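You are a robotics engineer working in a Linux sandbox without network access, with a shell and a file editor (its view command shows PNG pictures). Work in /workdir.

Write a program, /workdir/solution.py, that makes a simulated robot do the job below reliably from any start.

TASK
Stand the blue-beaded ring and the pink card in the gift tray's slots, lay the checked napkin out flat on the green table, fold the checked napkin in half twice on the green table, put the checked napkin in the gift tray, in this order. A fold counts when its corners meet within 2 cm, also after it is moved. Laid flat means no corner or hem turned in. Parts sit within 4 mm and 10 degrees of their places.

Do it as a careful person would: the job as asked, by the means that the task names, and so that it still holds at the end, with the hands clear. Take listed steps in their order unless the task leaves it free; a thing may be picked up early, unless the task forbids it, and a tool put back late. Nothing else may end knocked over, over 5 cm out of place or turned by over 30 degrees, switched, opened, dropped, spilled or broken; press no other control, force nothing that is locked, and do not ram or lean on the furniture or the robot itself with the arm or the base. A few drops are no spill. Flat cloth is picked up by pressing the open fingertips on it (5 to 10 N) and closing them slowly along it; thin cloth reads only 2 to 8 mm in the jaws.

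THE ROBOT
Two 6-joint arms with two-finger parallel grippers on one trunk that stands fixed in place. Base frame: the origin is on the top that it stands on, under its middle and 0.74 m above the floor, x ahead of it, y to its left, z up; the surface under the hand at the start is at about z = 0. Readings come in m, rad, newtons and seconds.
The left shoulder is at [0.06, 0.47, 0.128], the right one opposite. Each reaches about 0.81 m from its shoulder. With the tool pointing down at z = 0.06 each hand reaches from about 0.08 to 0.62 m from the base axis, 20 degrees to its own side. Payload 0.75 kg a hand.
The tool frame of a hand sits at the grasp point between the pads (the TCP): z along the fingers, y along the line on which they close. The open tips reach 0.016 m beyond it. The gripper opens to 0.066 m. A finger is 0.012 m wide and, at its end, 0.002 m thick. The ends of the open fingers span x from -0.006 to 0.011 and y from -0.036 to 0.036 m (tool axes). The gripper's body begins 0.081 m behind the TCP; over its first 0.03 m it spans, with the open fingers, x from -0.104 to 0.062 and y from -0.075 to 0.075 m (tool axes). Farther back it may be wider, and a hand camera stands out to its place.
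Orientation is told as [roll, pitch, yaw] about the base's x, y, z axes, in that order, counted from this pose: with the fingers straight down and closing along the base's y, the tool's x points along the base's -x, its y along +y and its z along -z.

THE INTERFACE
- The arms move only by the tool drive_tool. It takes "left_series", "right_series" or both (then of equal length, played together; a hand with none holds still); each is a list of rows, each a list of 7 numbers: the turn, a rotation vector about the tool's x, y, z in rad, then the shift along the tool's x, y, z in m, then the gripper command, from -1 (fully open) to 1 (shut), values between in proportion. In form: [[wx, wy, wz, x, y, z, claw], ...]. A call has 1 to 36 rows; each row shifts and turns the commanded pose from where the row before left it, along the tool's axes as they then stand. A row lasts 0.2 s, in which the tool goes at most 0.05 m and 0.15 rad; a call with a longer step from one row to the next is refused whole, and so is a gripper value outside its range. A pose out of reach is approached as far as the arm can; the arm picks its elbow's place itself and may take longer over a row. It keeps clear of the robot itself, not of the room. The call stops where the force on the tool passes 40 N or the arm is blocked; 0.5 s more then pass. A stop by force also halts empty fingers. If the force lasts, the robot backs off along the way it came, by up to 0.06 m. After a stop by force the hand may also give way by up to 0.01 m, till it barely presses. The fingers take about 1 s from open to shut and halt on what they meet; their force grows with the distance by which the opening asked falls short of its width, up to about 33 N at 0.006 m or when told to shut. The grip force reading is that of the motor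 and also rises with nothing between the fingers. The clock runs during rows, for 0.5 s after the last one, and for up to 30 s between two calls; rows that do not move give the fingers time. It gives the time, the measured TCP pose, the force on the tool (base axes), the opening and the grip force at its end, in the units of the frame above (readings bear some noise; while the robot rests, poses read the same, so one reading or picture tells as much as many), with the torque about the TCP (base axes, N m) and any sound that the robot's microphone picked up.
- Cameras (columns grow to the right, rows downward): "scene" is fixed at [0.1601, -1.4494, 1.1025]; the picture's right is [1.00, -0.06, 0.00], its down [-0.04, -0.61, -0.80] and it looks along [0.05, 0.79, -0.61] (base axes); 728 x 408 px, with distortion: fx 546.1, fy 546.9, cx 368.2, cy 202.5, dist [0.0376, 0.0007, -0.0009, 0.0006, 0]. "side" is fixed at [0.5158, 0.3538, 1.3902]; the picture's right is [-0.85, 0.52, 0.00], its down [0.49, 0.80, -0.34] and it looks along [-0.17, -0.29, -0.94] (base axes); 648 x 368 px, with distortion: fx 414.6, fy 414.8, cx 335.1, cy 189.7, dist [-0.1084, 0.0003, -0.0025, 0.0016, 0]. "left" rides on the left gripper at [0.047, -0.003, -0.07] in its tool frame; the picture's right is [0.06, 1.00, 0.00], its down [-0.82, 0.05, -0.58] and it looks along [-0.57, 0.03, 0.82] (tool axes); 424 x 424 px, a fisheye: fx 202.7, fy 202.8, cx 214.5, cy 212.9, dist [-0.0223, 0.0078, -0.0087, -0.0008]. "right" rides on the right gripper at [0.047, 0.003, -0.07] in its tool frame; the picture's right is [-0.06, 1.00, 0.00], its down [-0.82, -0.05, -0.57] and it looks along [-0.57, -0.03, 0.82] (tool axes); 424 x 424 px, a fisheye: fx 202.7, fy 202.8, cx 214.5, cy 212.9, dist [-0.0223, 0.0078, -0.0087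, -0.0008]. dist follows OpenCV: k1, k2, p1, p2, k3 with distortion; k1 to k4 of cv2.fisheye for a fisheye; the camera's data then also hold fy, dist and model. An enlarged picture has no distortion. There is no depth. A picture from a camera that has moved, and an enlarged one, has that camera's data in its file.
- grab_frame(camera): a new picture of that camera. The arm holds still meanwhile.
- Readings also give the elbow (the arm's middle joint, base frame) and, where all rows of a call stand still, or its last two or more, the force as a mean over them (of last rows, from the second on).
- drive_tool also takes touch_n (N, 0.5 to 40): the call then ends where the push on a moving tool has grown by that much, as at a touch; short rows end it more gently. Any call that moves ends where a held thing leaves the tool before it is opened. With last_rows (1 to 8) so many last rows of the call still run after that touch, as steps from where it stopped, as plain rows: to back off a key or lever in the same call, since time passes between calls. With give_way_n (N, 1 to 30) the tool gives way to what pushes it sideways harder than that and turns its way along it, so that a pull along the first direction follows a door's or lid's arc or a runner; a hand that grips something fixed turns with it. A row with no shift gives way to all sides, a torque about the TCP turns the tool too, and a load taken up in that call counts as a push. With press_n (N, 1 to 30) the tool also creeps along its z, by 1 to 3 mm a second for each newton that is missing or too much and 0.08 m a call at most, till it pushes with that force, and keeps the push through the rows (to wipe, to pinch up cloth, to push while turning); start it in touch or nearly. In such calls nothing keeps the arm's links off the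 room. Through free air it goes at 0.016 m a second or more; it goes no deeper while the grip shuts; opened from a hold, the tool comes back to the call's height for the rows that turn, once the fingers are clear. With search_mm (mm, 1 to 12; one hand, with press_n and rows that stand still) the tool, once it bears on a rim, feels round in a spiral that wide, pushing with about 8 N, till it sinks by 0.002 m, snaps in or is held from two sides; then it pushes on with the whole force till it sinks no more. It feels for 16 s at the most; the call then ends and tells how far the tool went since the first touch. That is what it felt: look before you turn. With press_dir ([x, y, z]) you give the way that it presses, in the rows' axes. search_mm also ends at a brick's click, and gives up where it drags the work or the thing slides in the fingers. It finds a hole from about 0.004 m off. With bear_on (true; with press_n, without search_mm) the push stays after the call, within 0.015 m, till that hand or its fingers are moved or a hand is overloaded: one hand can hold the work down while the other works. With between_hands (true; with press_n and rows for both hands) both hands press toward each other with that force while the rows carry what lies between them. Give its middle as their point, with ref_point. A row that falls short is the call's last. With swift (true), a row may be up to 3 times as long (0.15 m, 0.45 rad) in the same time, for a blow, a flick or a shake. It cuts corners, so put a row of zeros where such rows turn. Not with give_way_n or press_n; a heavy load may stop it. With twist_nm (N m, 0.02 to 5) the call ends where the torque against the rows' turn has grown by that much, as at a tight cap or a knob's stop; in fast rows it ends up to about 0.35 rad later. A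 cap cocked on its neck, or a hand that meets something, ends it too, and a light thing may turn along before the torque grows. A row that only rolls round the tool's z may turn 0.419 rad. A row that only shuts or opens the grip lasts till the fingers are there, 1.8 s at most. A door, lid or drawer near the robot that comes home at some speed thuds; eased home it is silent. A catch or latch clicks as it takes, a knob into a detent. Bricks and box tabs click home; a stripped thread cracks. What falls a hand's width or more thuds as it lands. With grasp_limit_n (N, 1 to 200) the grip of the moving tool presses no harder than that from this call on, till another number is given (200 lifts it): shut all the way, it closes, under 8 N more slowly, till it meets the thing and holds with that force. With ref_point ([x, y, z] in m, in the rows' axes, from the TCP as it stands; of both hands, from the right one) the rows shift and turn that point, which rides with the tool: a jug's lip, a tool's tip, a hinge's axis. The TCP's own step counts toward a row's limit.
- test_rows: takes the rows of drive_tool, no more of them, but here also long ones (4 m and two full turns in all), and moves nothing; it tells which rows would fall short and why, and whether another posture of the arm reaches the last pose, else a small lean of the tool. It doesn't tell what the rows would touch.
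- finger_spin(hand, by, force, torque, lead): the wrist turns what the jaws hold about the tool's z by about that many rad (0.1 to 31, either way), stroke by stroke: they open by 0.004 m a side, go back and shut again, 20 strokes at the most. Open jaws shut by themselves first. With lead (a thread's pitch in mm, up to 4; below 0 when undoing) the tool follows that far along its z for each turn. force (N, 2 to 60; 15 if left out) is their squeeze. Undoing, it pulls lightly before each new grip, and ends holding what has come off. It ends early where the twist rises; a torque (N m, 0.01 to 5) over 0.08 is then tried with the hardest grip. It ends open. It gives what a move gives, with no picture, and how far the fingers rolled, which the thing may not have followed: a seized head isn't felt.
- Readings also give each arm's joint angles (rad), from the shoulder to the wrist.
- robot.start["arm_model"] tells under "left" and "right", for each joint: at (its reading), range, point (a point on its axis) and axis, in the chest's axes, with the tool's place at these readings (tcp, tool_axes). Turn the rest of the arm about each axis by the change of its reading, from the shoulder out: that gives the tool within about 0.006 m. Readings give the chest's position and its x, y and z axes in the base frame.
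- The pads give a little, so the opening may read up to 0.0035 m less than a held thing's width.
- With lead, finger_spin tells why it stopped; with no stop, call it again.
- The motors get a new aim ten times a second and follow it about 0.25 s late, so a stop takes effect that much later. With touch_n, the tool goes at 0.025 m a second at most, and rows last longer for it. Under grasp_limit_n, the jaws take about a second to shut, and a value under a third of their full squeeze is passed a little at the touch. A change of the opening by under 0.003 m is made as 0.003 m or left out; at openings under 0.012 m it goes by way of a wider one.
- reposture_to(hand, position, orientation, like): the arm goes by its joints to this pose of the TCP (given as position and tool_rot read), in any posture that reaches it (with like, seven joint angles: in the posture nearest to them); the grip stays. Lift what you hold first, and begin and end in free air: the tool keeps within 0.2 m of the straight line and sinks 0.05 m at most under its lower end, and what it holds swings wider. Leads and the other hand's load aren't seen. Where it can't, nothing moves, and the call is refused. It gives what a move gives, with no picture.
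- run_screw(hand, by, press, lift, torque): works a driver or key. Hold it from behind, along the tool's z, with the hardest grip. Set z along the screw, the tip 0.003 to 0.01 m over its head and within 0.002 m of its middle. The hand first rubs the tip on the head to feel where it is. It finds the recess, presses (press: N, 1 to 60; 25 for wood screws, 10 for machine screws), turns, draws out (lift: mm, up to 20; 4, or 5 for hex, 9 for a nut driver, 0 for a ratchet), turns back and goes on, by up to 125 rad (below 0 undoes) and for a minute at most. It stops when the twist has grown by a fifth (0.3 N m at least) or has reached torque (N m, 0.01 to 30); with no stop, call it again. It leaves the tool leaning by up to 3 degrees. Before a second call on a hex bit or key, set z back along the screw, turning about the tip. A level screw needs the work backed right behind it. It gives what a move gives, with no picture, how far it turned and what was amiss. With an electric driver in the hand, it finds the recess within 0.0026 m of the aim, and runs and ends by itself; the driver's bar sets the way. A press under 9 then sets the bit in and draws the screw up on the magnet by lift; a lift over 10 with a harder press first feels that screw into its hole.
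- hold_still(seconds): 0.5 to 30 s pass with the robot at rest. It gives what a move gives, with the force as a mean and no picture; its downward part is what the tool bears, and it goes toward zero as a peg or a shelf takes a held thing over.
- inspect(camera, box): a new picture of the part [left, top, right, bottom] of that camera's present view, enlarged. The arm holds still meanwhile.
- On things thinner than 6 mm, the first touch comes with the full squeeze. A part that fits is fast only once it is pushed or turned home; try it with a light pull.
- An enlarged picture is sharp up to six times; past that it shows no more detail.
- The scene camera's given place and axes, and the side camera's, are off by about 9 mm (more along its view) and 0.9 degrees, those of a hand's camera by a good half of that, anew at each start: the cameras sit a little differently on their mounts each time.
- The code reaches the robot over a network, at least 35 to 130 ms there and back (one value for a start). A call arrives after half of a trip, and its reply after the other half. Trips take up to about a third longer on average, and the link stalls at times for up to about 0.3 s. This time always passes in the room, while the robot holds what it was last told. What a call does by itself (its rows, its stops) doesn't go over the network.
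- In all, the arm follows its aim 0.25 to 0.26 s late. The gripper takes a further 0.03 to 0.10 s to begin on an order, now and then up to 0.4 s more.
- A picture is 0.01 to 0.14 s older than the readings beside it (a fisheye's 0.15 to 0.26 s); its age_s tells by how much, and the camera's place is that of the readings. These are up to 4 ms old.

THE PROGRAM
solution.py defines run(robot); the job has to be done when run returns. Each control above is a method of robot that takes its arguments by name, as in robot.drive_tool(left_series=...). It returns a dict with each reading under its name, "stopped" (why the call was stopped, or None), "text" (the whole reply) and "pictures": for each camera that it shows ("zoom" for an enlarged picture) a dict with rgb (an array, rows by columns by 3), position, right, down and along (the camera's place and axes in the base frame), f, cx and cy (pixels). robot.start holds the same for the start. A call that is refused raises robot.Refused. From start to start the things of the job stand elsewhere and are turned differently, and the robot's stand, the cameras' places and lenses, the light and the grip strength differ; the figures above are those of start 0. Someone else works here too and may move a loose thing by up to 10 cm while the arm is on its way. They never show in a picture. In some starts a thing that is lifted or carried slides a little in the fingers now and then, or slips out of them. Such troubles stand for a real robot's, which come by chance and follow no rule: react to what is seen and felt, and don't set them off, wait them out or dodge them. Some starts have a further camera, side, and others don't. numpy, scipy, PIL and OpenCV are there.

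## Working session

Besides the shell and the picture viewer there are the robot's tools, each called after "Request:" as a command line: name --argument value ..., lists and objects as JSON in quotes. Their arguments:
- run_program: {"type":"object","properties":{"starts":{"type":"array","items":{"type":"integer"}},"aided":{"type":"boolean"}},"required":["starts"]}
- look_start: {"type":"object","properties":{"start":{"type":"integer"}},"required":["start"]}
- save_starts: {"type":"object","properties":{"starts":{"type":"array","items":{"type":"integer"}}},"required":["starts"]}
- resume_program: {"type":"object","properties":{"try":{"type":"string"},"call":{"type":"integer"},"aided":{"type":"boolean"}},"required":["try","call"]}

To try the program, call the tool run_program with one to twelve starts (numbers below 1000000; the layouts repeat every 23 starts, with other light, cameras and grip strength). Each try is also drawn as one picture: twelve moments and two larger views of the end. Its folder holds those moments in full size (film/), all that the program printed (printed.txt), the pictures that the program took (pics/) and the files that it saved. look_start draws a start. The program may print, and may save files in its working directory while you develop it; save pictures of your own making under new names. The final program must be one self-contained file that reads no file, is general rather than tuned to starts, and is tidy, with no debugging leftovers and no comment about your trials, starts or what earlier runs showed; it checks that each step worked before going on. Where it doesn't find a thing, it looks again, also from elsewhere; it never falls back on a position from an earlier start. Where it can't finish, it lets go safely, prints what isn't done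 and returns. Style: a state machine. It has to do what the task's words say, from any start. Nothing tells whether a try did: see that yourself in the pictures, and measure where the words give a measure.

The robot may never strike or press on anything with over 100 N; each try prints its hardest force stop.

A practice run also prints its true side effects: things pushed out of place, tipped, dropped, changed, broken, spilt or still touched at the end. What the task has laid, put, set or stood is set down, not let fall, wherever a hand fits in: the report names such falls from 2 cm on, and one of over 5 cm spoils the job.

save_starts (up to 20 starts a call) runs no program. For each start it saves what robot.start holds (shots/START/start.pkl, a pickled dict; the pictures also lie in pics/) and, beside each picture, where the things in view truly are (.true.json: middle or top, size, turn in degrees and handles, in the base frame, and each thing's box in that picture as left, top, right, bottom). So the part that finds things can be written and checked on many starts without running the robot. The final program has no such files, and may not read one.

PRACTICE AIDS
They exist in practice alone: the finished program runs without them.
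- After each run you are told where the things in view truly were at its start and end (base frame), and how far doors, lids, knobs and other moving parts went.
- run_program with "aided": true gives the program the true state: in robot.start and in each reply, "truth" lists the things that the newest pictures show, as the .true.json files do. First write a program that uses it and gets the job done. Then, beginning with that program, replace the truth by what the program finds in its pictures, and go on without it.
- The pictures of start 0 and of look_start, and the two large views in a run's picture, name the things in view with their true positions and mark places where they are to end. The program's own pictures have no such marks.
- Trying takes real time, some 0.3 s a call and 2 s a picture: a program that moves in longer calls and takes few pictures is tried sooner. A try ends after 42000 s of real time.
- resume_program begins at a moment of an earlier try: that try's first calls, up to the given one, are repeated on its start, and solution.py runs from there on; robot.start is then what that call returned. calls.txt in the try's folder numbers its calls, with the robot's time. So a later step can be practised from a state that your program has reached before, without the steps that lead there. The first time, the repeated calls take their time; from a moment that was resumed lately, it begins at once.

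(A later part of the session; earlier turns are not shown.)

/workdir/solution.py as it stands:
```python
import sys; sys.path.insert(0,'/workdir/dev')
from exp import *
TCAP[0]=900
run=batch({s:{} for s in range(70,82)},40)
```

```bash
cd /workdir; for r in 043 044 045 046 047 048 049 050 051 052 053 054 055 056 057 058 059 060 061; do echo "=== $r"; head -c 900 runs/${r}_start6/solution.py | head -14; tail -n 6 runs/${r}_start6/out.txt | cut -c1-220; done 2>&1 | head -330
```

```text
=== 043
import sys; sys.path.insert(0,'/workdir/dev')
from lab import *
@guarded
def run(robot):
    k=runno()-43
    d,b,q=old(robot,'/workdir/runs/012_start6/fold0.pkl'); L,R=b.arms; HOOK[0]=lambda *a:None
    C=corners(d); print(mm(C))
    ends={L:(0,1) if C[0,1]>0 else (3,2),R:(3,2) if C[0,1]>0 else (0,1)}
    kind,bite,force,inset=[('along',0.048,10,0.018),('across',0.04,5,0.015),('across',0.05,9,0.018),('along',0.034,9,0.03)][k]
    P={}
    for a,(i,j) in ends.items():
        x=min(C[i,0],C[j,0])-inset if kind=='along' else max(C[i,0],C[j,0])+0.007-bite/2
        P[a]=pinch_choices(b,a,Grip(np.array([x,C[i,1]-a.side*0.06,0]),np.pi/2 if kind=='along' else 0.0),[0])[0].pose
    def st(tag):
 [ 386 -174    1]
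 [ 393 -173    3]]
down l [371 101   3] gap 0.0479 top [390 162   5] low [390 169   1] | r [ 367 -114    3] gap 0.0476 top [ 393 -174    5] low [ 386 -174    1] |
[array([ 3., -6., 15.]), array([ 2.,  2., 16.])]
shut l [370  99   3] gap 0.0027 top [389 136  19] low [392 150   6] | r [ 367 -114    3] gap 0.0037 top [ 394 -151    1] low [ 390 -155    1] |
up l [370 100  89] gap 0.0024 top [392  90  41] low [395 161   5] | r [ 365 -112   88] gap 0.0014 top [ 386 -146   69] low [ 392 -160    1] |
=== 044
import sys; sys.path.insert(0,'/workdir/dev')
from lab import *
@guarded
def run(robot):
    k=runno()-43
    d,b,q=old(robot,'/workdir/runs/012_start6/fold0.pkl'); L,R=b.arms; HOOK[0]=lambda *a:None
    C=corners(d); print(mm(C))
    ends={L:(0,1) if C[0,1]>0 else (3,2),R:(3,2) if C[0,1]>0 else (0,1)}
    kind,bite,force,inset=[('along',0.048,10,0.018),('across',0.04,5,0.015),('across',0.05,9,0.018),('along',0.034,9,0.03)][k]
    P={}
    for a,(i,j) in ends.items():
        x=min(C[i,0],C[j,0])-inset if kind=='along' else max(C[i,0],C[j,0])+0.007-bite/2
        P[a]=pinch_choices(b,a,Grip(np.array([x,C[i,1]-a.side*0.06,0]),np.pi/2 if kind=='along' else 0.0),[0])[0].pose
    def st(tag):
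[[ 390  161    4]
 [ 390  168    1]
 [ 386 -174    1]
 [ 393 -173    3]]
FAIL NoWay('no way through [[0.38, 0.1, 0.04], [0.38, -0.12, 0.03]]') plan:125<follow:133<move:136<down:17<run:16
=== 045
import sys; sys.path.insert(0,'/workdir/dev')
from lab import *
@guarded
def run(robot):
    k=runno()-45
    d,b,q=old(robot,'/workdir/runs/012_start6/fold0.pkl'); L,R=b.arms; HOOK[0]=lambda *a:None
    C=corners(d)
    ends={L:(0,1),R:(3,2)}
    for a,(kind,bite,force,inset,shut) in zip(b.arms,[[('along',0.048,7,0.018,0.005),('along',0.048,7,0.018,0.0035)],[('across',0.045,5,0,0.0),('across',0.045,5,0,0.004)]][k]):
        i,j=ends[a]
        x=min(C[i,0],C[j,0])-inset if kind=='along' else max(C[i,0],C[j,0])+0.007-bite/2
        P={a:pinch_choices(b,a,Grip(np.array([x,C[i,1]-a.side*0.06,0]),np.pi/2 if kind=='along' else 0.0),[0])[0].pose}
        def st(tag):
            C=corners(d); print(tag,'%s %s gap %.4f top %s low %s |'%(a.name[0],mm(a.pose.p),a.gap,mm(C[i]),mm(C[j])))
18 l [373 102  18] gap 0.0046 top [397 143   2] low [392 168   2] |
up l [373 101  88] gap 0.0046 top [409 112   2] low [391 170   5] |
down r [ 367 -113    3] gap 0.0474 top [ 423 -139    8] low [ 391 -168    1] |
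shut r [ 369 -115    3] gap 0.0041 top [ 400 -150   10] low [ 388 -165    2] |
   !! 152 ['stopped in row 3 (right hand): the held thing left the tool; the commanded pose is now the measured one']
FAIL Lost('stopped in row 3 (right hand): the held thing left the tool; the commanded pose is now the measured one') play:110<run:129<follow:133<move:136<rise:21<run:17
=== 046
import sys; sys.path.insert(0,'/workdir/dev')
from lab import *
@guarded
def run(robot):
    k=runno()-45
    d,b,q=old(robot,'/workdir/runs/012_start6/fold0.pkl'); L,R=b.arms; HOOK[0]=lambda *a:None
    C=corners(d)
    ends={L:(0,1),R:(3,2)}
    for a,(kind,bite,force,inset,shut) in zip(b.arms,[[('along',0.048,7,0.018,0.005),('along',0.048,7,0.018,0.0035)],[('across',0.045,5,0,0.0),('across',0.045,5,0,0.004)]][k]):
        i,j=ends[a]
        x=min(C[i,0],C[j,0])-inset if kind=='along' else max(C[i,0],C[j,0])+0.007-bite/2
        P={a:pinch_choices(b,a,Grip(np.array([x,C[i,1]-a.side*0.06,0]),np.pi/2 if kind=='along' else 0.0),[0])[0].pose}
        def st(tag):
            C=corners(d); print(tag,'%s %s gap %.4f top %s low %s |'%(a.name[0],mm(a.pose.p),a.gap,mm(C[i]),mm(C[j])))
18 l [374 102  18] gap 0.0019 top [403 152  18] low [404 167   7] |
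up l [375 102  87] gap 0.0019 top [403 151  95] low [404 167   7] |
down r [ 377 -113    3] gap 0.0444 top [ 424 -147    3] low [ 388 -172    1] |
shut r [ 376 -113    3] gap 0.0066 top [ 412 -141    5] low [ 406 -161    1] |
   !! 152 ['stopped in row 1 (right hand): the held thing left the tool; the commanded pose is now the measured one']
FAIL Lost('stopped in row 1 (right hand): the held thing left the tool; the commanded pose is now the measured one') play:110<run:129<follow:133<move:136<rise:21<run:17
=== 047
import sys; sys.path.insert(0,'/workdir/dev')
from lab import *
@guarded
def run(robot):
    k=runno()-47
    d,b,q=old(robot,'/workdir/runs/012_start6/fold0.pkl'); L,R=b.arms; HOOK[0]=lambda *a:None
    C=corners(d)
    ends={L:(0,1),R:(3,2)}
    def st(tag):
        C=corners(d); print(tag,*['%s %s gap %.4f top %s low %s |'%(a.name[0],mm(a.pose.p),a.gap,mm(C[i]),mm(C[j])) for a,(i,j) in ends.items()])
    def at(inset):
        ch={a:[c for c in pinch_choices(b,a,Grip(np.array([C[j,0]-inset,a.side*0.1,0]),np.pi/2),[0]) if np.cos(yaw_of(c.pose.R))>0] for a,(i,j) in ends.items()}
        return {a:c.pose for a,c in compatible(b,ch)[0][1].items()}
    def pics(tag):
down l [373 100   5] gap 0.0621 top [390 160   3] low [391 167   1] | r [ 367 -101    4] gap 0.0627 top [ 391 -172    8] low [ 386 -172    1] |
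shut l [369  93   5] gap 0.0071 top [386 110  18] low [388 136  10] | r [361 -97   5] gap 0.0044 top [ 363 -146   23] low [ 381 -148    1] |
up l [366  93  91] gap 0.0027 top [399 105  89] low [401 107  42] | r [361 -92  91] gap 0.0032 top [ 373 -139   72] low [ 440 -129    1] |
=== 048
import sys; sys.path.insert(0,'/workdir/dev')
from lab import *
@guarded
def run(robot):
    k=runno()-47
    d,b,q=old(robot,'/workdir/runs/012_start6/fold0.pkl'); L,R=b.arms; HOOK[0]=lambda *a:None
    C=corners(d)
    ends={L:(0,1),R:(3,2)}
    def st(tag):
        C=corners(d); print(tag,*['%s %s gap %.4f top %s low %s |'%(a.name[0],mm(a.pose.p),a.gap,mm(C[i]),mm(C[j])) for a,(i,j) in ends.items()])
    def at(inset):
        ch={a:[c for c in pinch_choices(b,a,Grip(np.array([C[j,0]-inset,a.side*0.1,0]),np.pi/2),[0]) if np.cos(yaw_of(c.pose.R))>0] for a,(i,j) in ends.items()}
        return {a:c.pose for a,c in compatible(b,ch)[0][1].items()}
    def pics(tag):
down l [377 100   5] gap 0.0598 top [390 161   5] low [390 168   1] | r [ 372 -100    5] gap 0.0595 top [ 392 -173    9] low [ 386 -174    1] |
slid l [355  99   5] gap 0.0598 top [368 162   5] low [369 168   1] | r [ 351 -101    5] gap 0.0595 top [ 373 -173    8] low [ 368 -173    1] |
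down l [384  99   3] gap 0.0461 top [369 161   4] low [370 168   1] | r [ 380 -101    4] gap 0.0457 top [ 373 -174    1] low [ 369 -174    1] |
shut l [384 100   3] gap 0.0000 top [384 145   4] low [380 157   1] | r [ 380 -100    4] gap 0.0000 top [ 365 -191    4] low [ 364 -185    1] |
   !! 143 ['stopped in row 4 (left hand): the held thing left the tool; the commanded pose is now the measured one']
FAIL Lost('stopped in row 4 (left hand): the held thing left the tool; the commanded pose is now the measured one') play:110<run:129<follow:133<move:136<rise:21<run:24
=== 049
import sys; sys.path.insert(0,'/workdir/dev')
from lab import *
@guarded
def run(robot):
    k=runno()-49
    d,b,q=old(robot,'/workdir/runs/012_start6/fold0.pkl'); L,R=b.arms
    def st(tag,*a):
        if tag in('press','shut','lifted','taut','laid','open','end'):
            C=corners(d); print(tag,*['%s %.4f'%(mm(a.pose.p),a.gap) for a in b.arms],'top',mm(C[0]),mm(C[3]),'low',mm(C[1]),mm(C[2]))
            if tag in('taut','laid','end'): film(d,tag,('scene',),[0.32,0.03,0.07],0.16)
            if tag=='lifted':
                for a in b.arms: keep(d,tag,b.look(a))
    HOOK[0]=st
    print(mm(q) if not isinstance(q,dict) else q)
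FAIL ValueError('setting an array element with a sequence. The requested array has an inhomogeneous shape after 1 dimensions. The detected shape was (2,) + inhomogeneous part.') mm:12<run:14
=== 050
import sys; sys.path.insert(0,'/workdir/dev')
from lab import *
@guarded
def run(robot):
    k=runno()-49
    d,b,q=old(robot,'/workdir/runs/012_start6/fold0.pkl'); L,R=b.arms
    def st(tag,*a):
        if tag in('press','shut','lifted','taut','laid','open','end'):
            C=corners(d); print(tag,*['%s %.4f'%(mm(a.pose.p),a.gap) for a in b.arms],'top',mm(C[0]),mm(C[3]),'low',mm(C[1]),mm(C[2]))
            if tag in('taut','laid','end'): film(d,tag,('scene',),[0.32,0.03,0.07],0.16)
            if tag=='lifted':
                for a in b.arms: keep(d,tag,b.look(a))
    HOOK[0]=st
    print(mm(q) if not isinstance(q,dict) else q)
FAIL ValueError('setting an array element with a sequence. The requested array has an inhomogeneous shape after 1 dimensions. The detected shape was (2,) + inhomogeneous part.') mm:12<run:14
=== 051
import sys; sys.path.insert(0,'/workdir/dev')
from lab import *
@guarded
def run(robot):
    k=runno()-51
    d,b,q=old(robot,'/workdir/runs/012_start6/fold0.pkl'); L,R=b.arms
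    def st(tag,*a):
        if tag in('press','shut','lifted','taut','laid','open','end'):
            C=corners(d); print(tag,*['%s %.4f'%(mm(a.pose.p),a.gap) for a in b.arms],'top',mm(C[0]),mm(C[3]),'low',mm(C[1]),mm(C[2]))
            if tag in('taut','laid','end'): film(d,tag,('scene',),[0.32,0.03,0.07],0.16)
            if tag=='lifted':
                for a in b.arms: keep(d,tag,b.look(a))
    HOOK[0]=st
    bite,force,dy,inset=[(0.064,20,0.0,0.018),(0.064,12,0.005,0.012),(0.054,20,-0.005,0.012)][k]
shut [242   2   5] 0.0043 [371  -3   3] 0.0037 top [390 128   4] [ 385 -139    3] low [388 143   1] [ 380 -150    1]
lifted [243  -1  21] 0.0024 [371  -2  17] 0.0024 top [398 122   4] [ 387 -134    1] low [390 145   3] [ 380 -149    1]
taut [240  90 209] 0.0024 [371  90 204] 0.0024 top [400  89  75] [366  68  60] low [305 105   1] [249  54   3]
laid [239 -20   8] 0.0026 [373 -18   5] 0.0024 top [401 108   1] [374 113   1] low [291 116   1] [241 130   1]
open [236 -34   6] 0.0299 [373 -35   5] 0.0299 top [396 109   1] [375 109   1] low [291 116   1] [242 132   1]
end [236 -46  82] 0.0298 [374 -49  85] 0.0299 top [391 105   1] [369 105   1] low [285 106   1] [234 123   1]
=== 052
import sys; sys.path.insert(0,'/workdir/dev')
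from lab import *
@guarded
def run(robot):
    k=runno()-51
    d,b,q=old(robot,'/workdir/runs/012_start6/fold0.pkl'); L,R=b.arms
    def st(tag,*a):
        if tag in('press','shut','lifted','taut','laid','open','end'):
            C=corners(d); print(tag,*['%s %.4f'%(mm(a.pose.p),a.gap) for a in b.arms],'top',mm(C[0]),mm(C[3]),'low',mm(C[1]),mm(C[2]))
            if tag in('taut','laid','end'): film(d,tag,('scene',),[0.32,0.03,0.07],0.16)
            if tag=='lifted':
                for a in b.arms: keep(d,tag,b.look(a))
    HOOK[0]=st
    bite,force,dy,inset=[(0.064,20,0.0,0.018),(0.064,12,0.005,0.012),(0.054,20,-0.005,0.012)][k]
shut [377   3   3] 0.0094 [236   1   6] 0.0049 top [382 133   5] [ 393 -149   11] low [383 147   3] [ 389 -151    1]
lifted [377   1  23] 0.0092 [236   1  20] 0.0020 top [380 133   5] [ 393 -151    7] low [381 148   3] [ 389 -152    1]
taut [378  90 215] 0.0092 [234  87 207] 0.0020 top [390 107  85] [395  64  63] low [237 121   1] [298  47   1]
laid [377 -23  17] 0.0092 [233 -15  12] 0.0020 top [381 103   3] [388 107   1] low [224 168   3] [290  77   1]
open [375 -35  10] 0.0303 [231 -33   8] 0.0299 top [380 100   3] [387 105   1] low [223 168   5] [290  76   1]
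FAIL NoWay('no way through [[0.38, -0.05, 0.03], [0.23, -0.04, 0.03]]') plan:125<follow:133<withdraw:114<run:22
=== 053
import sys; sys.path.insert(0,'/workdir/dev')
from lab import *
@guarded
def run(robot):
    k=runno()-53
    d,b,q=old(robot,'/workdir/runs/012_start6/fold0.pkl'); L,R=b.arms; HOOK[0]=lambda *a:None
    def st(tag):
        C=corners(d); print(tag,'%s %.4f'%(mm(a.pose.p),a.gap),'top',mm(C[0]),mm(C[3]),'low',mm(C[1]),mm(C[2]))
        keep(d,tag,b.zoom(a,np.array([0.39,-0.002,0.008]),0.05))
    a=L; a.width=0.064
    pose=Pose(np.array([0.376,-0.002,TOUCH]),attitude(np.pi,0.6)); print(a.solve(pose), a.camera_at(a.solve(pose)).p)
    down(b,{a:pose},0.064,14); st('down')
    for w in (0.05,0.038,0.026,0.014,0.0):
        b.grip({a:w},pace=0.006); st('w%d'%(w*1e3))
FAIL TypeError("unsupported operand type(s) for +: 'NoneType' and 'float'") pose_at:85<camera_at:94<run:11
=== 054
import sys; sys.path.insert(0,'/workdir/dev')
from lab import *
@guarded
def run(robot):
    k=runno()-54
    d,b,q=old(robot,'/workdir/runs/012_start6/fold0.pkl'); L,R=b.arms; HOOK[0]=lambda *a:None
    def st(tag):
        C=corners(d); print(tag,'%s %.4f'%(mm(a.pose.p),a.gap),'top',mm(C[0]),mm(C[3]),'low',mm(C[1]),mm(C[2]))
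        keep(d,tag,b.zoom(a,np.array([0.39,-0.002,0.008]),0.05))
    a=L; a.width=0.064
    pose=Pose(np.array([0.376,-0.002,TOUCH]),attitude(np.pi,0.05)); print(a.solve(pose), a.camera_at(a.solve(pose)).p)
    down(b,{a:pose},0.064,14); st('down')
    for w in (0.05,0.038,0.026,0.014,0.0):
        b.grip({a:w},pace=0.006); st('w%d'%(w*1e3))
down [375  -2   3] 0.0624 top [390 161   4] [ 394 -171    4] low [391 168   1] [ 388 -172    1]
w50 [375  -2   3] 0.0503 top [397 152   4] [ 400 -163    5] low [398 159   1] [ 393 -164    1]
w38 [375  -1   3] 0.0371 top [403 146   4] [ 405 -157    6] low [404 153   1] [ 398 -158    1]
w26 [375  -1   3] 0.0248 top [407 141   4] [ 411 -148    6] low [409 148   1] [ 404 -150    1]
   !! 141 ['stopped in row 1 (left hand): the held thing left the tool; the commanded pose is now the measured one']
FAIL Lost('stopped in row 1 (left hand): the held thing left the tool; the commanded pose is now the measured one') play:110<grip:213<run:14
=== 055
import sys; sys.path.insert(0,'/workdir/dev')
from lab import *
def eye(b,a,q,at,out):
    o=b.other(a); best=None
    for dx,dy,yaw,lean,z in itertools.product((0.06,0.09,0.12,0.15),(0,-0.04,-0.08,-0.12),np.arange(-3,3.2,0.4),(0,0.3,0.6),(0.03,)):
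        p=Pose(at_height(at+dx*out+dy*Y,z),attitude(yaw,lean,bearing(at-o.shoulder))); s=o.solve(p)
        if s is None: continue
        cam=o.camera_at(s); v=unit(at-cam.p); score=-(v@out)
        if v@cam.R[:,2]>0.5 and (best is None or score>best[0]) and b.clearance({a:q,o:s})>0.005: best=(score,s,cam.p)
    print(best); return best[1]
@guarded
def run(robot):
    k=runno()-55
    d,b,q=old(robot,'/workdir/runs/012_start6/fold0.pkl'); L,R=b.arms; HOOK[0]=lambda *a:None
lost
w10 [374   1   5] 0.0122 top [417 130   2] [ 415 -132    5] low [406 151   1] [ 409 -133    1]
w5 [373   1   5] 0.0060 top [418 128   2] [ 415 -130    7] low [405 151   1] [ 410 -132    1]
r8 [376  -4  16] 0.0060 top [423 122   2] [ 416 -133    4] low [406 153   2] [ 410 -134    1]
r20 [376  -2  22] 0.0060 top [424 121   2] [ 417 -132    5] low [406 153   2] [ 410 -134    1]
r45 [376  -1  48] 0.0060 top [430 112   2] [ 423 -119    6] low [411 149   2] [ 418 -122    1]
=== 056
import sys; sys.path.insert(0,'/workdir/dev')
from lab import *
LEAN=0.6
def poses(b):
    return {a:Pose(np.array([0.378,y,TOUCH+0.003]),attitude(np.pi,LEAN)) for a,y in zip(b.arms,(0.097,-0.105))}
@guarded
def run(robot):
    k=runno()-56
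    d,b,q=old(robot,'/workdir/runs/012_start6/fold0.pkl'); L,R=b.arms; HOOK[0]=lambda *a:None
    ends={L:(0,1),R:(3,2)}
    def st(tag):
        C=corners(d); print(tag,*['%s %s gap %.4f top %s low %s |'%(a.name[0],mm(a.pose.p),a.gap,mm(C[i]),mm(C[j])) for a,(i,j) in ends.items()])
        for a in b.arms: keep(d,tag,b.zoom(a,at_height(P[a].p+0.012*X,0.01),0.045))
    P=poses(b); S={a:shifted(p,0.0*X) for a,p in P.items()}
ridge l [339  96   7] gap 0.0376 top [360 143  11] low [358 153   6] | r [ 340 -103    6] gap 0.0442 top [ 358 -159    3] low [ 352 -160    1] |
off l [366  97  16] gap 0.0377 top [360 152   7] low [359 160   4] | r [ 366 -103   17] gap 0.0467 top [ 358 -167    1] low [ 353 -168    1] |
before l [360  79   9] gap 0.0374 top [360 152   7] low [359 161   4] | r [361 -88   8] gap 0.0355 top [ 359 -165    1] low [ 353 -168    1] |
in l [341  79   9] gap 0.0377 top [352 152   4] low [354 159   1] | r [342 -88   8] gap 0.0357 top [ 349 -165    1] low [ 349 -168    1] |
shut l [340  97   8] gap 0.0000 top [353 153   3] low [355 160   1] | r [ 340 -105    6] gap 0.0000 top [ 350 -164    1] low [ 348 -168    1] |
up l [340  97  87] gap 0.0000 top [353 155   5] low [355 163   2] | r [ 341 -105   86] gap 0.0000 top [ 350 -165    1] low [ 349 -169    1] |
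=== 057
import sys; sys.path.insert(0,'/workdir/dev')
from lab import *
@guarded
def run(robot):
    k=runno()-57
    d,b,q=old(robot,'/workdir/runs/012_start6/fold0.pkl'); L,R=b.arms; HOOK[0]=lambda *a:None
    def st(tag,pic=False):
        C=corners(d); print(d.n,tag,*['%s %s %.4f'%(a.name[0],mm(a.pose.p),a.gap) for a in b.arms],'top',mm(C[0]),mm(C[3]),'low',mm(C[1]),mm(C[2]))
        if pic: keep(d,tag,b.zoom(L,at_height(M-0.01*Y,0.01),0.045))
        return C
    def ok(f,*a,**k):
        try: f(*a,**k)
        except Lost: print('lost'); f(*a,**k)
    c=np.array([0.307,-0.003,0]); g=np.array([0.33,0,0])
139 ridge l [334 107  11] 0.0598 r [331  21   6] 0.0333 top [182  90   4] [480  85   3] low [176  92   1] [480  79   1]
142 in l [333  69   7] 0.0598 r [331  21   6] 0.0335 top [184  91   4] [477  85   6] low [178  93   1] [480  79   1]
145 shut l [333  69   6] 0.0041 r [331  21   6] 0.0337 top [213 106   4] [469  92   6] low [207 109   1] [472  86   1]
149 off l [333  69  18] 0.0036 r [332  22  22] 0.0338 top [214 106   4] [465  92   6] low [209 109   1] [469  86   1]
157 both l [334  69  33] 0.0036 r [333 -74  16] 0.0083 top [212  93   4] [463  82   6] low [208  98   1] [467  82   1]
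160 up l [332  69 135] 0.0036 r [332 -73 115] 0.0083 top [305 103  12] [363  90  11] low [307 108   9] [358  91   1]
=== 058
import sys; sys.path.insert(0,'/workdir/dev')
from lab import *
@guarded
def run(robot):
    d,b,job=old_job(robot,'/workdir/runs/012_start6/fold0.pkl',1,X)
    if type(robot).__name__!='Fake': gated(d,job,6,gate=False)
    i_job.folds_of=lambda top: job.folds
    i_job.STATES['flatten']=State(0,'inspect_napkin'); job.finish=lambda:None
    for s in('second_fold','stow_napkin'): i_job.STATES[s]=State(1,None)
    job.run('inspect_napkin'); report(d)
124 t193 == inspect_napkin
 127 NAP area 0.0593 dev 5 sides [345 170 345 172] folds (1, 1) | open 0.50 top 16 pairs 7 8 [ 393 -173    3] [ 386 -174    1] [390 161   4] [390 168   1]
127 t195 == place_napkin
FAIL AttributeError("Can't get local object 'run.<locals>.<lambda>'") dump:19<log:30<log:28<<lambda>:22<run:44<run:10
=== 059
import sys; sys.path.insert(0,'/workdir/dev')
from lab import *
@guarded
def run(robot):
    d,b,job=old_job(robot,'/workdir/runs/012_start6/fold0.pkl',1,X)
    if type(robot).__name__!='Fake': gated(d,job,6,gate=False)
    i_job.folds_of=lambda top: job.folds
    i_job.STATES['flatten']=State(0,'inspect_napkin'); Job.finish=lambda s:None
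    for s in('second_fold','stow_napkin'): i_job.STATES[s]=State(1,None)
    job.run('inspect_napkin'); report(d)
 191 pinch [[-0.4, -1.4, -3.3]] [0.0056] [0.0024]
 193 cloth drawn [ 305 -375   17] 0.0024 | [ 220 -247    6] [ 223 -232    6] [ 222 -231    7] [ 217 -245    9]
198 t313 == inspect_napkin
 201 NAP area 0.0276 dev 6 sides [166 146 174 181] folds (None, 2) | open 0.25 top 39 worst 16 [ 217 -244    9] [ 222 -231    7] [ 223 -231    6] [ 220 -247    6]
201 t317 == block_back
END 317 calls 201 ring [127 292  38] y159 t0 card [236 428  38] y-68 t2 stand [237 429  13] y-68 t0 block [210 275  15] y-90 t0 open 0.25 top 39 worst 16 [ 217 -244    9] [ 222 -231    7] [ 223 -231    6] [ 220 -247    6
=== 060
import sys; sys.path.insert(0,'/workdir/dev')
```

```bash
cd /workdir; cat dev/lab.py; cat bak/testbed_solution.py; cat dev/aided.py; cat dev/drylab.py; which gcc cc g++ clang tcc; python -c "import mujoco" ; python -c "import numba"; nproc
```

```text
"""dev: single cloth experiments from resumed moments"""
from exp import *
def old(robot,path):
    d,b,q=resume(robot,path)
    for a in b.arms: a.cargo=None; a.berth=0.008
    b.room.shoulders=[a.shoulder for a in b.arms]; b.room.frames={}; b.room.homes={}
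    b.room.boxes['bed']=b.room.boxes.pop('gift tray')
    return d,b,q
def corners(d,cam='scene'):
    r=d.inspect(camera=cam,box=[200,60,520,340]) if cam=='scene' else d.inspect(camera=cam,box=[150,150,270,270])
    return np.array(d.truth['checked napkin']['own_corners'])
def mm(p): return str((np.asarray(p)*1e3).round().astype(int))
def lens(d,pairs):
    C=corners(d); return ' '.join('%.0f(z%.0f)'%(1e3*norm((C[i]-C[j])[:2]),1e3*max(C[i,2],C[j,2])) for i,j in pairs)
def down(b,poses,bite,force):
    b.travel({a:a.solve(hovering(a,poses[a],0.05)) if a in poses else a.parked for a in b.arms},widths=dict.fromkeys(poses,bite))
    b.move({a:shifted(p,0.01*Z) for a,p in poses.items()},step=0.025,rest=1,skip=['bed'])
    b.move(poses,step=0.008,rest=1,free=False,skip=['bed']); b.bear_down(list(poses),force)
def rise(b,arms,by,step=0.004):
    for a in arms: a.push=np.zeros(3)
    b.move({a:shifted(a.aim,by*Z) for a in arms},step=step,free=False,skip=['bed'])
def two_layers(d,b,arm,x,y,across,bite,force,pairs,pace=0.006,shut=0.0,restore=True):
    pose=pinch_choices(b,arm,Grip(np.array([x,y,0]),across),[0])[0].pose
    s='x%.3f y%.3f bite %.3f F %d shut %.4f: '%(x,y,bite,force,shut)+lens(d,pairs)
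    down(b,{arm:pose},bite,force); s+=' at '+mm(arm.pose.p)+' f%.0f'%arm.force[2]
    b.grip({arm:shut},pace=pace); s+=' | shut %.4f '%arm.gap+lens(d,pairs)
    rise(b,[arm],0.018); s+=' | %.4f'%arm.gap; rise(b,[arm],0.045,0.02); s+=' up %.4f '%arm.gap+lens(d,pairs)
    print(s)
    if restore:
        b.move({arm:shifted(pose,0.002*Z)},step=0.015,rest=1,free=False); b.bear_down([arm],5); b.grip({arm:OPEN},pace=0.01); rise(b,[arm],0.04,0.02)
def shot(d,tag,pic): keep(d,tag,pic)
def runno():
    import re; return int(re.search(r'runs/(\d+)_',os.getcwd()).group(1))
def close_look(d,b,arm,c,out,tag,r=0.05):
    eye=b.ranked(arm,[Pose(at_height(c+0.0*out,0.05),attitude(y,l)) for y in np.arange(-3,3,0.4) for l in(0,0.3,0.6)])[0]
    b.travel(b.alone(arm,eye.q),widths={arm:OPEN}); keep(d,tag,b.zoom(arm,c-0.02*out,r))
def slide(b,arm,by,step=0.008): b.move({arm:shifted(arm.aim,by)},step=step,free=False,skip=['bed'])
_old=old
def old(robot,path):
    d,b,q=_old(robot,path)
    if type(robot).__name__=='Fake': robot.body=b; sys.stdout=sys.__stdout__
    return d,b,q
def runno():
    import re; return int(os.environ.get('RUN') or re.search(r'runs/(\d+)_',os.getcwd()).group(1))
def lean_of(pose): return np.arctan2(pose.R[:,2]@heading(yaw_of(pose.R)),-pose.R[2,2])
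def shove(b,grips,goal,turn,force=4):
    mid=np.mean([g.p for g in grips.values()],0); best=[]
    for _,ch in compatible(b,{a:pinch_choices(b,a,g,[0])[:10] for a,g in grips.items()})[:12]:
        ends={a:level_choices(b,a,at_height(goal+rot(turn*Z)@(grips[a].p-mid),TOUCH),[yaw_of(c.pose.R)+turn],[0.0]) for a,c in ch.items()}
        for _,e in compatible(b,ends)[:2]:
            paths={a:[Pose(at_height(mid+t*(goal-mid)+rot(t*turn*Z)@(grips[a].p-mid),TOUCH),attitude(yaw_of(c.pose.R)+t*turn,lean_of(c.pose)*(1-t)+t*lean_of(e[a].pose))) for t in np.linspace(0,1,7)[1:]] for a,c in ch.items()}
            try: b.plan(paths,{a:c.q for a,c in ch.items()})
            except NoWay: continue
            down(b,{a:c.pose for a,c in ch.items()},0.048,force)
            dz={a:a.aim.p[2]-TOUCH for a in ch}
            b.follow({a:[shifted(p,dz[a]*Z) for p in P] for a,P in paths.items()},step=0.012,free=False); return
    raise NoWay('shove')
def old_job(robot,path,folds,facing):
    d,b,q=old(robot,path); job=Job.__new__(Job); job.__dict__.update(body=b,room=b.room,left=b.left,right=b.right,visits=Counter(),done=3,unsure=set(),napkin=BENCH,top=None,folds=folds,facing=facing,used=[],ears=0)
    job.note_tray(np.array([0.33,-0.33,0.0])); hook(d,job)
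    if type(robot).__name__=='Fake': fake_tops(job)
    return d,b,job
class FakeTop(TopView):
    def __init__(s,c,yaw,size): s.c=rectangle(c,yaw,size,0.002); s.middle=s.c.mean(0); s.outline=s.c; s.area=np.prod(size)
    def quad(s): return Quad(s.c,norm(np.roll(s.c,-1,0)-s.c),0.002,np.zeros(4))
def fake_tops(job):
    HOOK[0]=lambda tag,*a: print(tag,*[x for x in a if isinstance(x,(str,Exception))]) if tag in('state','trouble') else print(tag,*a) if tag=='page' else None
    def see(b,near):
        if job.visits['stow_napkin']: return FakeTop(job.room.boxes['bed'].centre,0,(0.17,0.17))
        return FakeTop(near,bearing(job.facing),(0.17 if job.folds else 0.34,0.34 if job.folds<2 else 0.17))
    i_job.see_napkin=see; i_job.find_tray=lambda b,t:t
def at_view(robot,path,folds,facing,first):
    """go on from an overview; first is any checkpoint of that start"""
    d=begin(robot); _,d.start,T,*_=pickle.load(open(first,'rb')); d.truth={**T,**d.truth}; d.n=int(os.path.basename(path)[:3])
    b,pics,C=load_view(path); b.robot=d; d.body=b
    if type(robot).__name__=='Fake': robot.body=b; sys.stdout=sys.__stdout__
    job=Job.__new__(Job); job.__dict__.update(body=b,room=b.room,left=b.left,right=b.right,visits=Counter(),done=3,unsure=set(),napkin=BENCH,top=TopView(pics,b.room),folds=folds,facing=facing,used=[],ears=0)
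    job.note_tray(np.array([0.33,-0.33,0.0])); hook(d,job)
    if type(robot).__name__=='Fake': fake_tops(job)
    return d,b,job
def fold_test(robot,path,variants,first):
    v=variants[runno()-first]; V.update(v)
    d,job,st=go_on(robot,path); b=job.body; print('variant',v)
    if type(robot).__name__=='Fake': robot.body=b; sys.stdout=sys.__stdout__; fake_tops(job)
    i_job.STATES['second_fold']=State(job.visits['second_fold'],'inspect_napkin'); job.visits['second_fold']-=1; Job.finish=lambda s:None
    for k in('flatten','place_napkin','stow_napkin'): i_job.STATES[k]=State(0,None)
    job.run('second_fold'); print('at',d.n)
import sys; sys.path.insert(0,'/workdir/dev')
from lab import *
@guarded
def run(robot):
    V.update([dict(more=0.016)][runno()-89])
    d,job,st=go_on(robot,'/workdir/runs/078_start61/c296.pkl'); b=job.body; print(V)
    if type(robot).__name__=='Fake': robot.body=b; sys.stdout=sys.__stdout__; fake_tops(job)
    i_job.STATES['flatten']=State(0,None); i_job.STATES['place_napkin']=State(job.visits['place_napkin']+4,'inspect_napkin')
    job.run('second_fold'); report(d)
from harness import *
from e_body import *
def room_from_truth(b,d):
    for k in ('blue-beaded ring','pink card','ring block','card stand','gift tray'):
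        t=d.truth.get(k)
        if t: b.room.boxes[k]=Box(np.array(t['centre']),np.radians(t['yaw']),t['size'][:2],t['foot_top_z'][1])
def boot(robot):
    d=begin(robot); b=d.body=Body(d)
    fake=type(robot).__name__=='Fake'
    if fake: robot.body=b; sys.stdout=sys.__stdout__
    for a in b.arms: b.synchronise(a)
    pics=survey(b)
    if fake:
        t=d.truth['green table_top']['top']; table=np.array([0,0.745,t[1]+0.62,0.08,0.62-t[1]]); tray=np.r_[d.truth['gift tray']['centre'][:2],0]; m=0
    else:
        tray=guess_tray(pics); table,tray,m=calibrate(b.arms,pics,tray)
    for a in b.arms: b.greens[a]=np.median([p.green for p in pics if p.arm is a],0)
    b.room.table=table; room_from_truth(b,d)
    print(table,tray,m)
    return d,b,pics,tray
def nap(d,tag=''):
    t=d.truth['checked napkin']; print(tag,'t',d.t,'call',d.n,'real',round(time.time()-d.t0),t.get('own_corners'),t.get('lies_open'),t.get('top_z'))
    return np.array(t['own_corners']),np.array(t['centre'])
from g_cloth import *
def draw(tv,truth=None,marks=(),crop=0.27):
    im=np.clip(tv.rgb*[140,160,125],0,255).astype(np.uint8)[...,::-1]; im=cv2.resize(im,None,fx=2,fy=2)
    u=lambda p: tuple(int(round(v)) for v in tv.cells(p)*2+0.5)
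    if tv.area:
        o=tv.outline
        for p in o[::2]: cv2.circle(im,u(p),0,(0,255,255),-1)
        for c in tv.corners():
            col=(0,0,255) if c.true>0.45 else (0,0,0); cv2.line(im,u(c.p),u(c.p+0.02*c.outward),col,2)
            cv2.putText(im,str(int(np.degrees(c.angle))),u(c.p+0.025*c.outward),0,0.4,col,1)
        for k,h in enumerate(tv.hems()[:3]):
            col=[(0,128,255),(0,200,0),(200,200,0)][k]
            for g in h.grips: cv2.line(im,u(g.p-BITE/2*heading(g.across)),u(g.p+BITE/2*heading(g.across)),col,2 if k==0 else 1)
            cv2.putText(im,'%.2f'%h.merit,u((h.grips[0].p+h.grips[1].p)/2),0,0.55,(0,0,0),2); cv2.line(im,u(h.grips[0].p),u(h.grips[1].p),col,1)
        mid=u((o.min(0)+o.max(0))/2)
    else: mid=(im.shape[1]//2,im.shape[0]//2)
    for i,p in enumerate([] if truth is None else truth): cv2.circle(im,u(p),5,(255,0,255),1); cv2.putText(im,str(i),u(p),0,0.45,(255,0,255),1)
    for p in marks: cv2.drawMarker(im,u(p),(0,140,255),0,12,2)
    h=int(crop*1000); return cv2.getRectSubPix(im,(2*h,2*h),mid)[::-1,::-1].copy() if 0 else cv2.getRectSubPix(im,(2*h,2*h),mid)

def logged(d,b,tag,pics,marks=(),**k):
    tv=TopView(pics,b.room,**k); C,c=nap(d,tag) if 'own_corners' in d.truth['checked napkin'] else (None,None)
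    os.makedirs('v',exist_ok=True); cv2.imwrite(f'v/{d.n:03d}_{tag}_top.png',draw(tv,C,marks))
    b.robot=None; pickle.dump((b,[(p.arm.name,p.data,p.q,p.width) for p in pics],C),open(f'v/{d.n:03d}_{tag}.pkl','wb')); b.robot=d
    return tv
def load_view(f):
    b,P,C=pickle.load(open(f,'rb')); pics=[]
    for name,data,q,w in P:
        a=getattr(b,name); a.q=q; a.gap=w; pics.append(Picture(a,data,b.greens[a]))
    return b,pics,C
def guarded(go):
    def run(robot):
        try: go(robot)
        except Exception:
            import traceback; e=sys.exc_info(); print('FAIL',repr(e[1])[:200],'<'.join(f'{f.name}:{f.lineno}' for f in traceback.extract_tb(e[2])[:0:-1]))
    return run
def startno():
    import re; m=re.search(r'start(\d+)',os.getcwd()); return int(m.group(1)) if m else 0

def shots(d,b,tray):
    """close pictures of ring, card and slots"""
    L,R=b.arms; out=[]
    ring,card=(d.truth[k] for k in('blue-beaded ring','pink card'))
    navy=at_height(tray,0.035)+0.1225*heading(tray[2])+0.0575*heading(tray[2]+np.pi/2); pink=navy-0.115*heading(tray[2]+np.pi/2)
    for t,turn,slot,ryaw in((ring,0,navy,0),(ring,np.pi/2,navy,1.5),(card,np.pi/2,pink,0),(card,0,pink,1.5)):
        p=at_height(t['centre'],0.125); yaw=np.radians(t['yaw'])+turn
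        cl=b.ranked(L,[L.upright(p,yaw+h) for h in(0,np.pi)]); cr=b.ranked(R,[R.upright(slot+0.06*Z,ryaw)])
        if not cl: continue
        b.travel({L:cl[0].q,R:cr[0].q})
        for a,q,r in((L,np.array(t['centre']),0.07),(R,slot,0.065)):
            z=b.zoom(a,q,r); out.append((a.name,t['name'],z.data,z.q,z.width)); keep(d,'shot',z)
    b.robot=None; pickle.dump((b,out,d.truth,tray),open('shots.pkl','wb')); b.robot=d

def fitpic(p,frame=None,size=300):
    im=p.data['rgb'].copy(); e,m=refine.last
    for u,k in zip(e.pixels,m): cv2.circle(im,tuple(np.round(u).astype(int).tolist()),2,(0,255,0) if abs(k)<0.0007 else (255,0,0),-1)
    return im
def told(f,g=None):
    if g is not None: f=compose(inverse(g),f)
    return '%s %s'%((f.p*1e3).round(1),np.degrees(rotvec(f.R)).round(1))
import sys,os; sys.path[:0]=['/workdir','/workdir/dev','/workdir/src']
os.environ['RUN']=sys.argv[1]; os.makedirs('/tmp/dry',exist_ok=True); os.chdir('/tmp/dry')
from fake import *
import solution
r=Fake(int(sys.argv[2]) if sys.argv[2:] else 6); r.start['truth']=[]; solution.run(r); print('robot time',r.t)
2which: no gcc in (/usr/local/sbin:/usr/local/bin:/usr/sbin:/usr/bin:/sbin:/bin)
which: no cc in (/usr/local/sbin:/usr/local/bin:/usr/sbin:/usr/bin:/sbin:/bin)
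which: no g++ in (/usr/local/sbin:/usr/local/bin:/usr/sbin:/usr/bin:/sbin:/bin)
which: no clang in (/usr/local/sbin:/usr/local/bin:/usr/sbin:/usr/bin:/sbin:/bin)
which: no tcc in (/usr/local/sbin:/usr/local/bin:/usr/sbin:/usr/bin:/sbin:/bin)
Traceback (most recent call last):
  File "<string>", line 1, in <module>
    import numba
ModuleNotFoundError: No module named 'numba'
```

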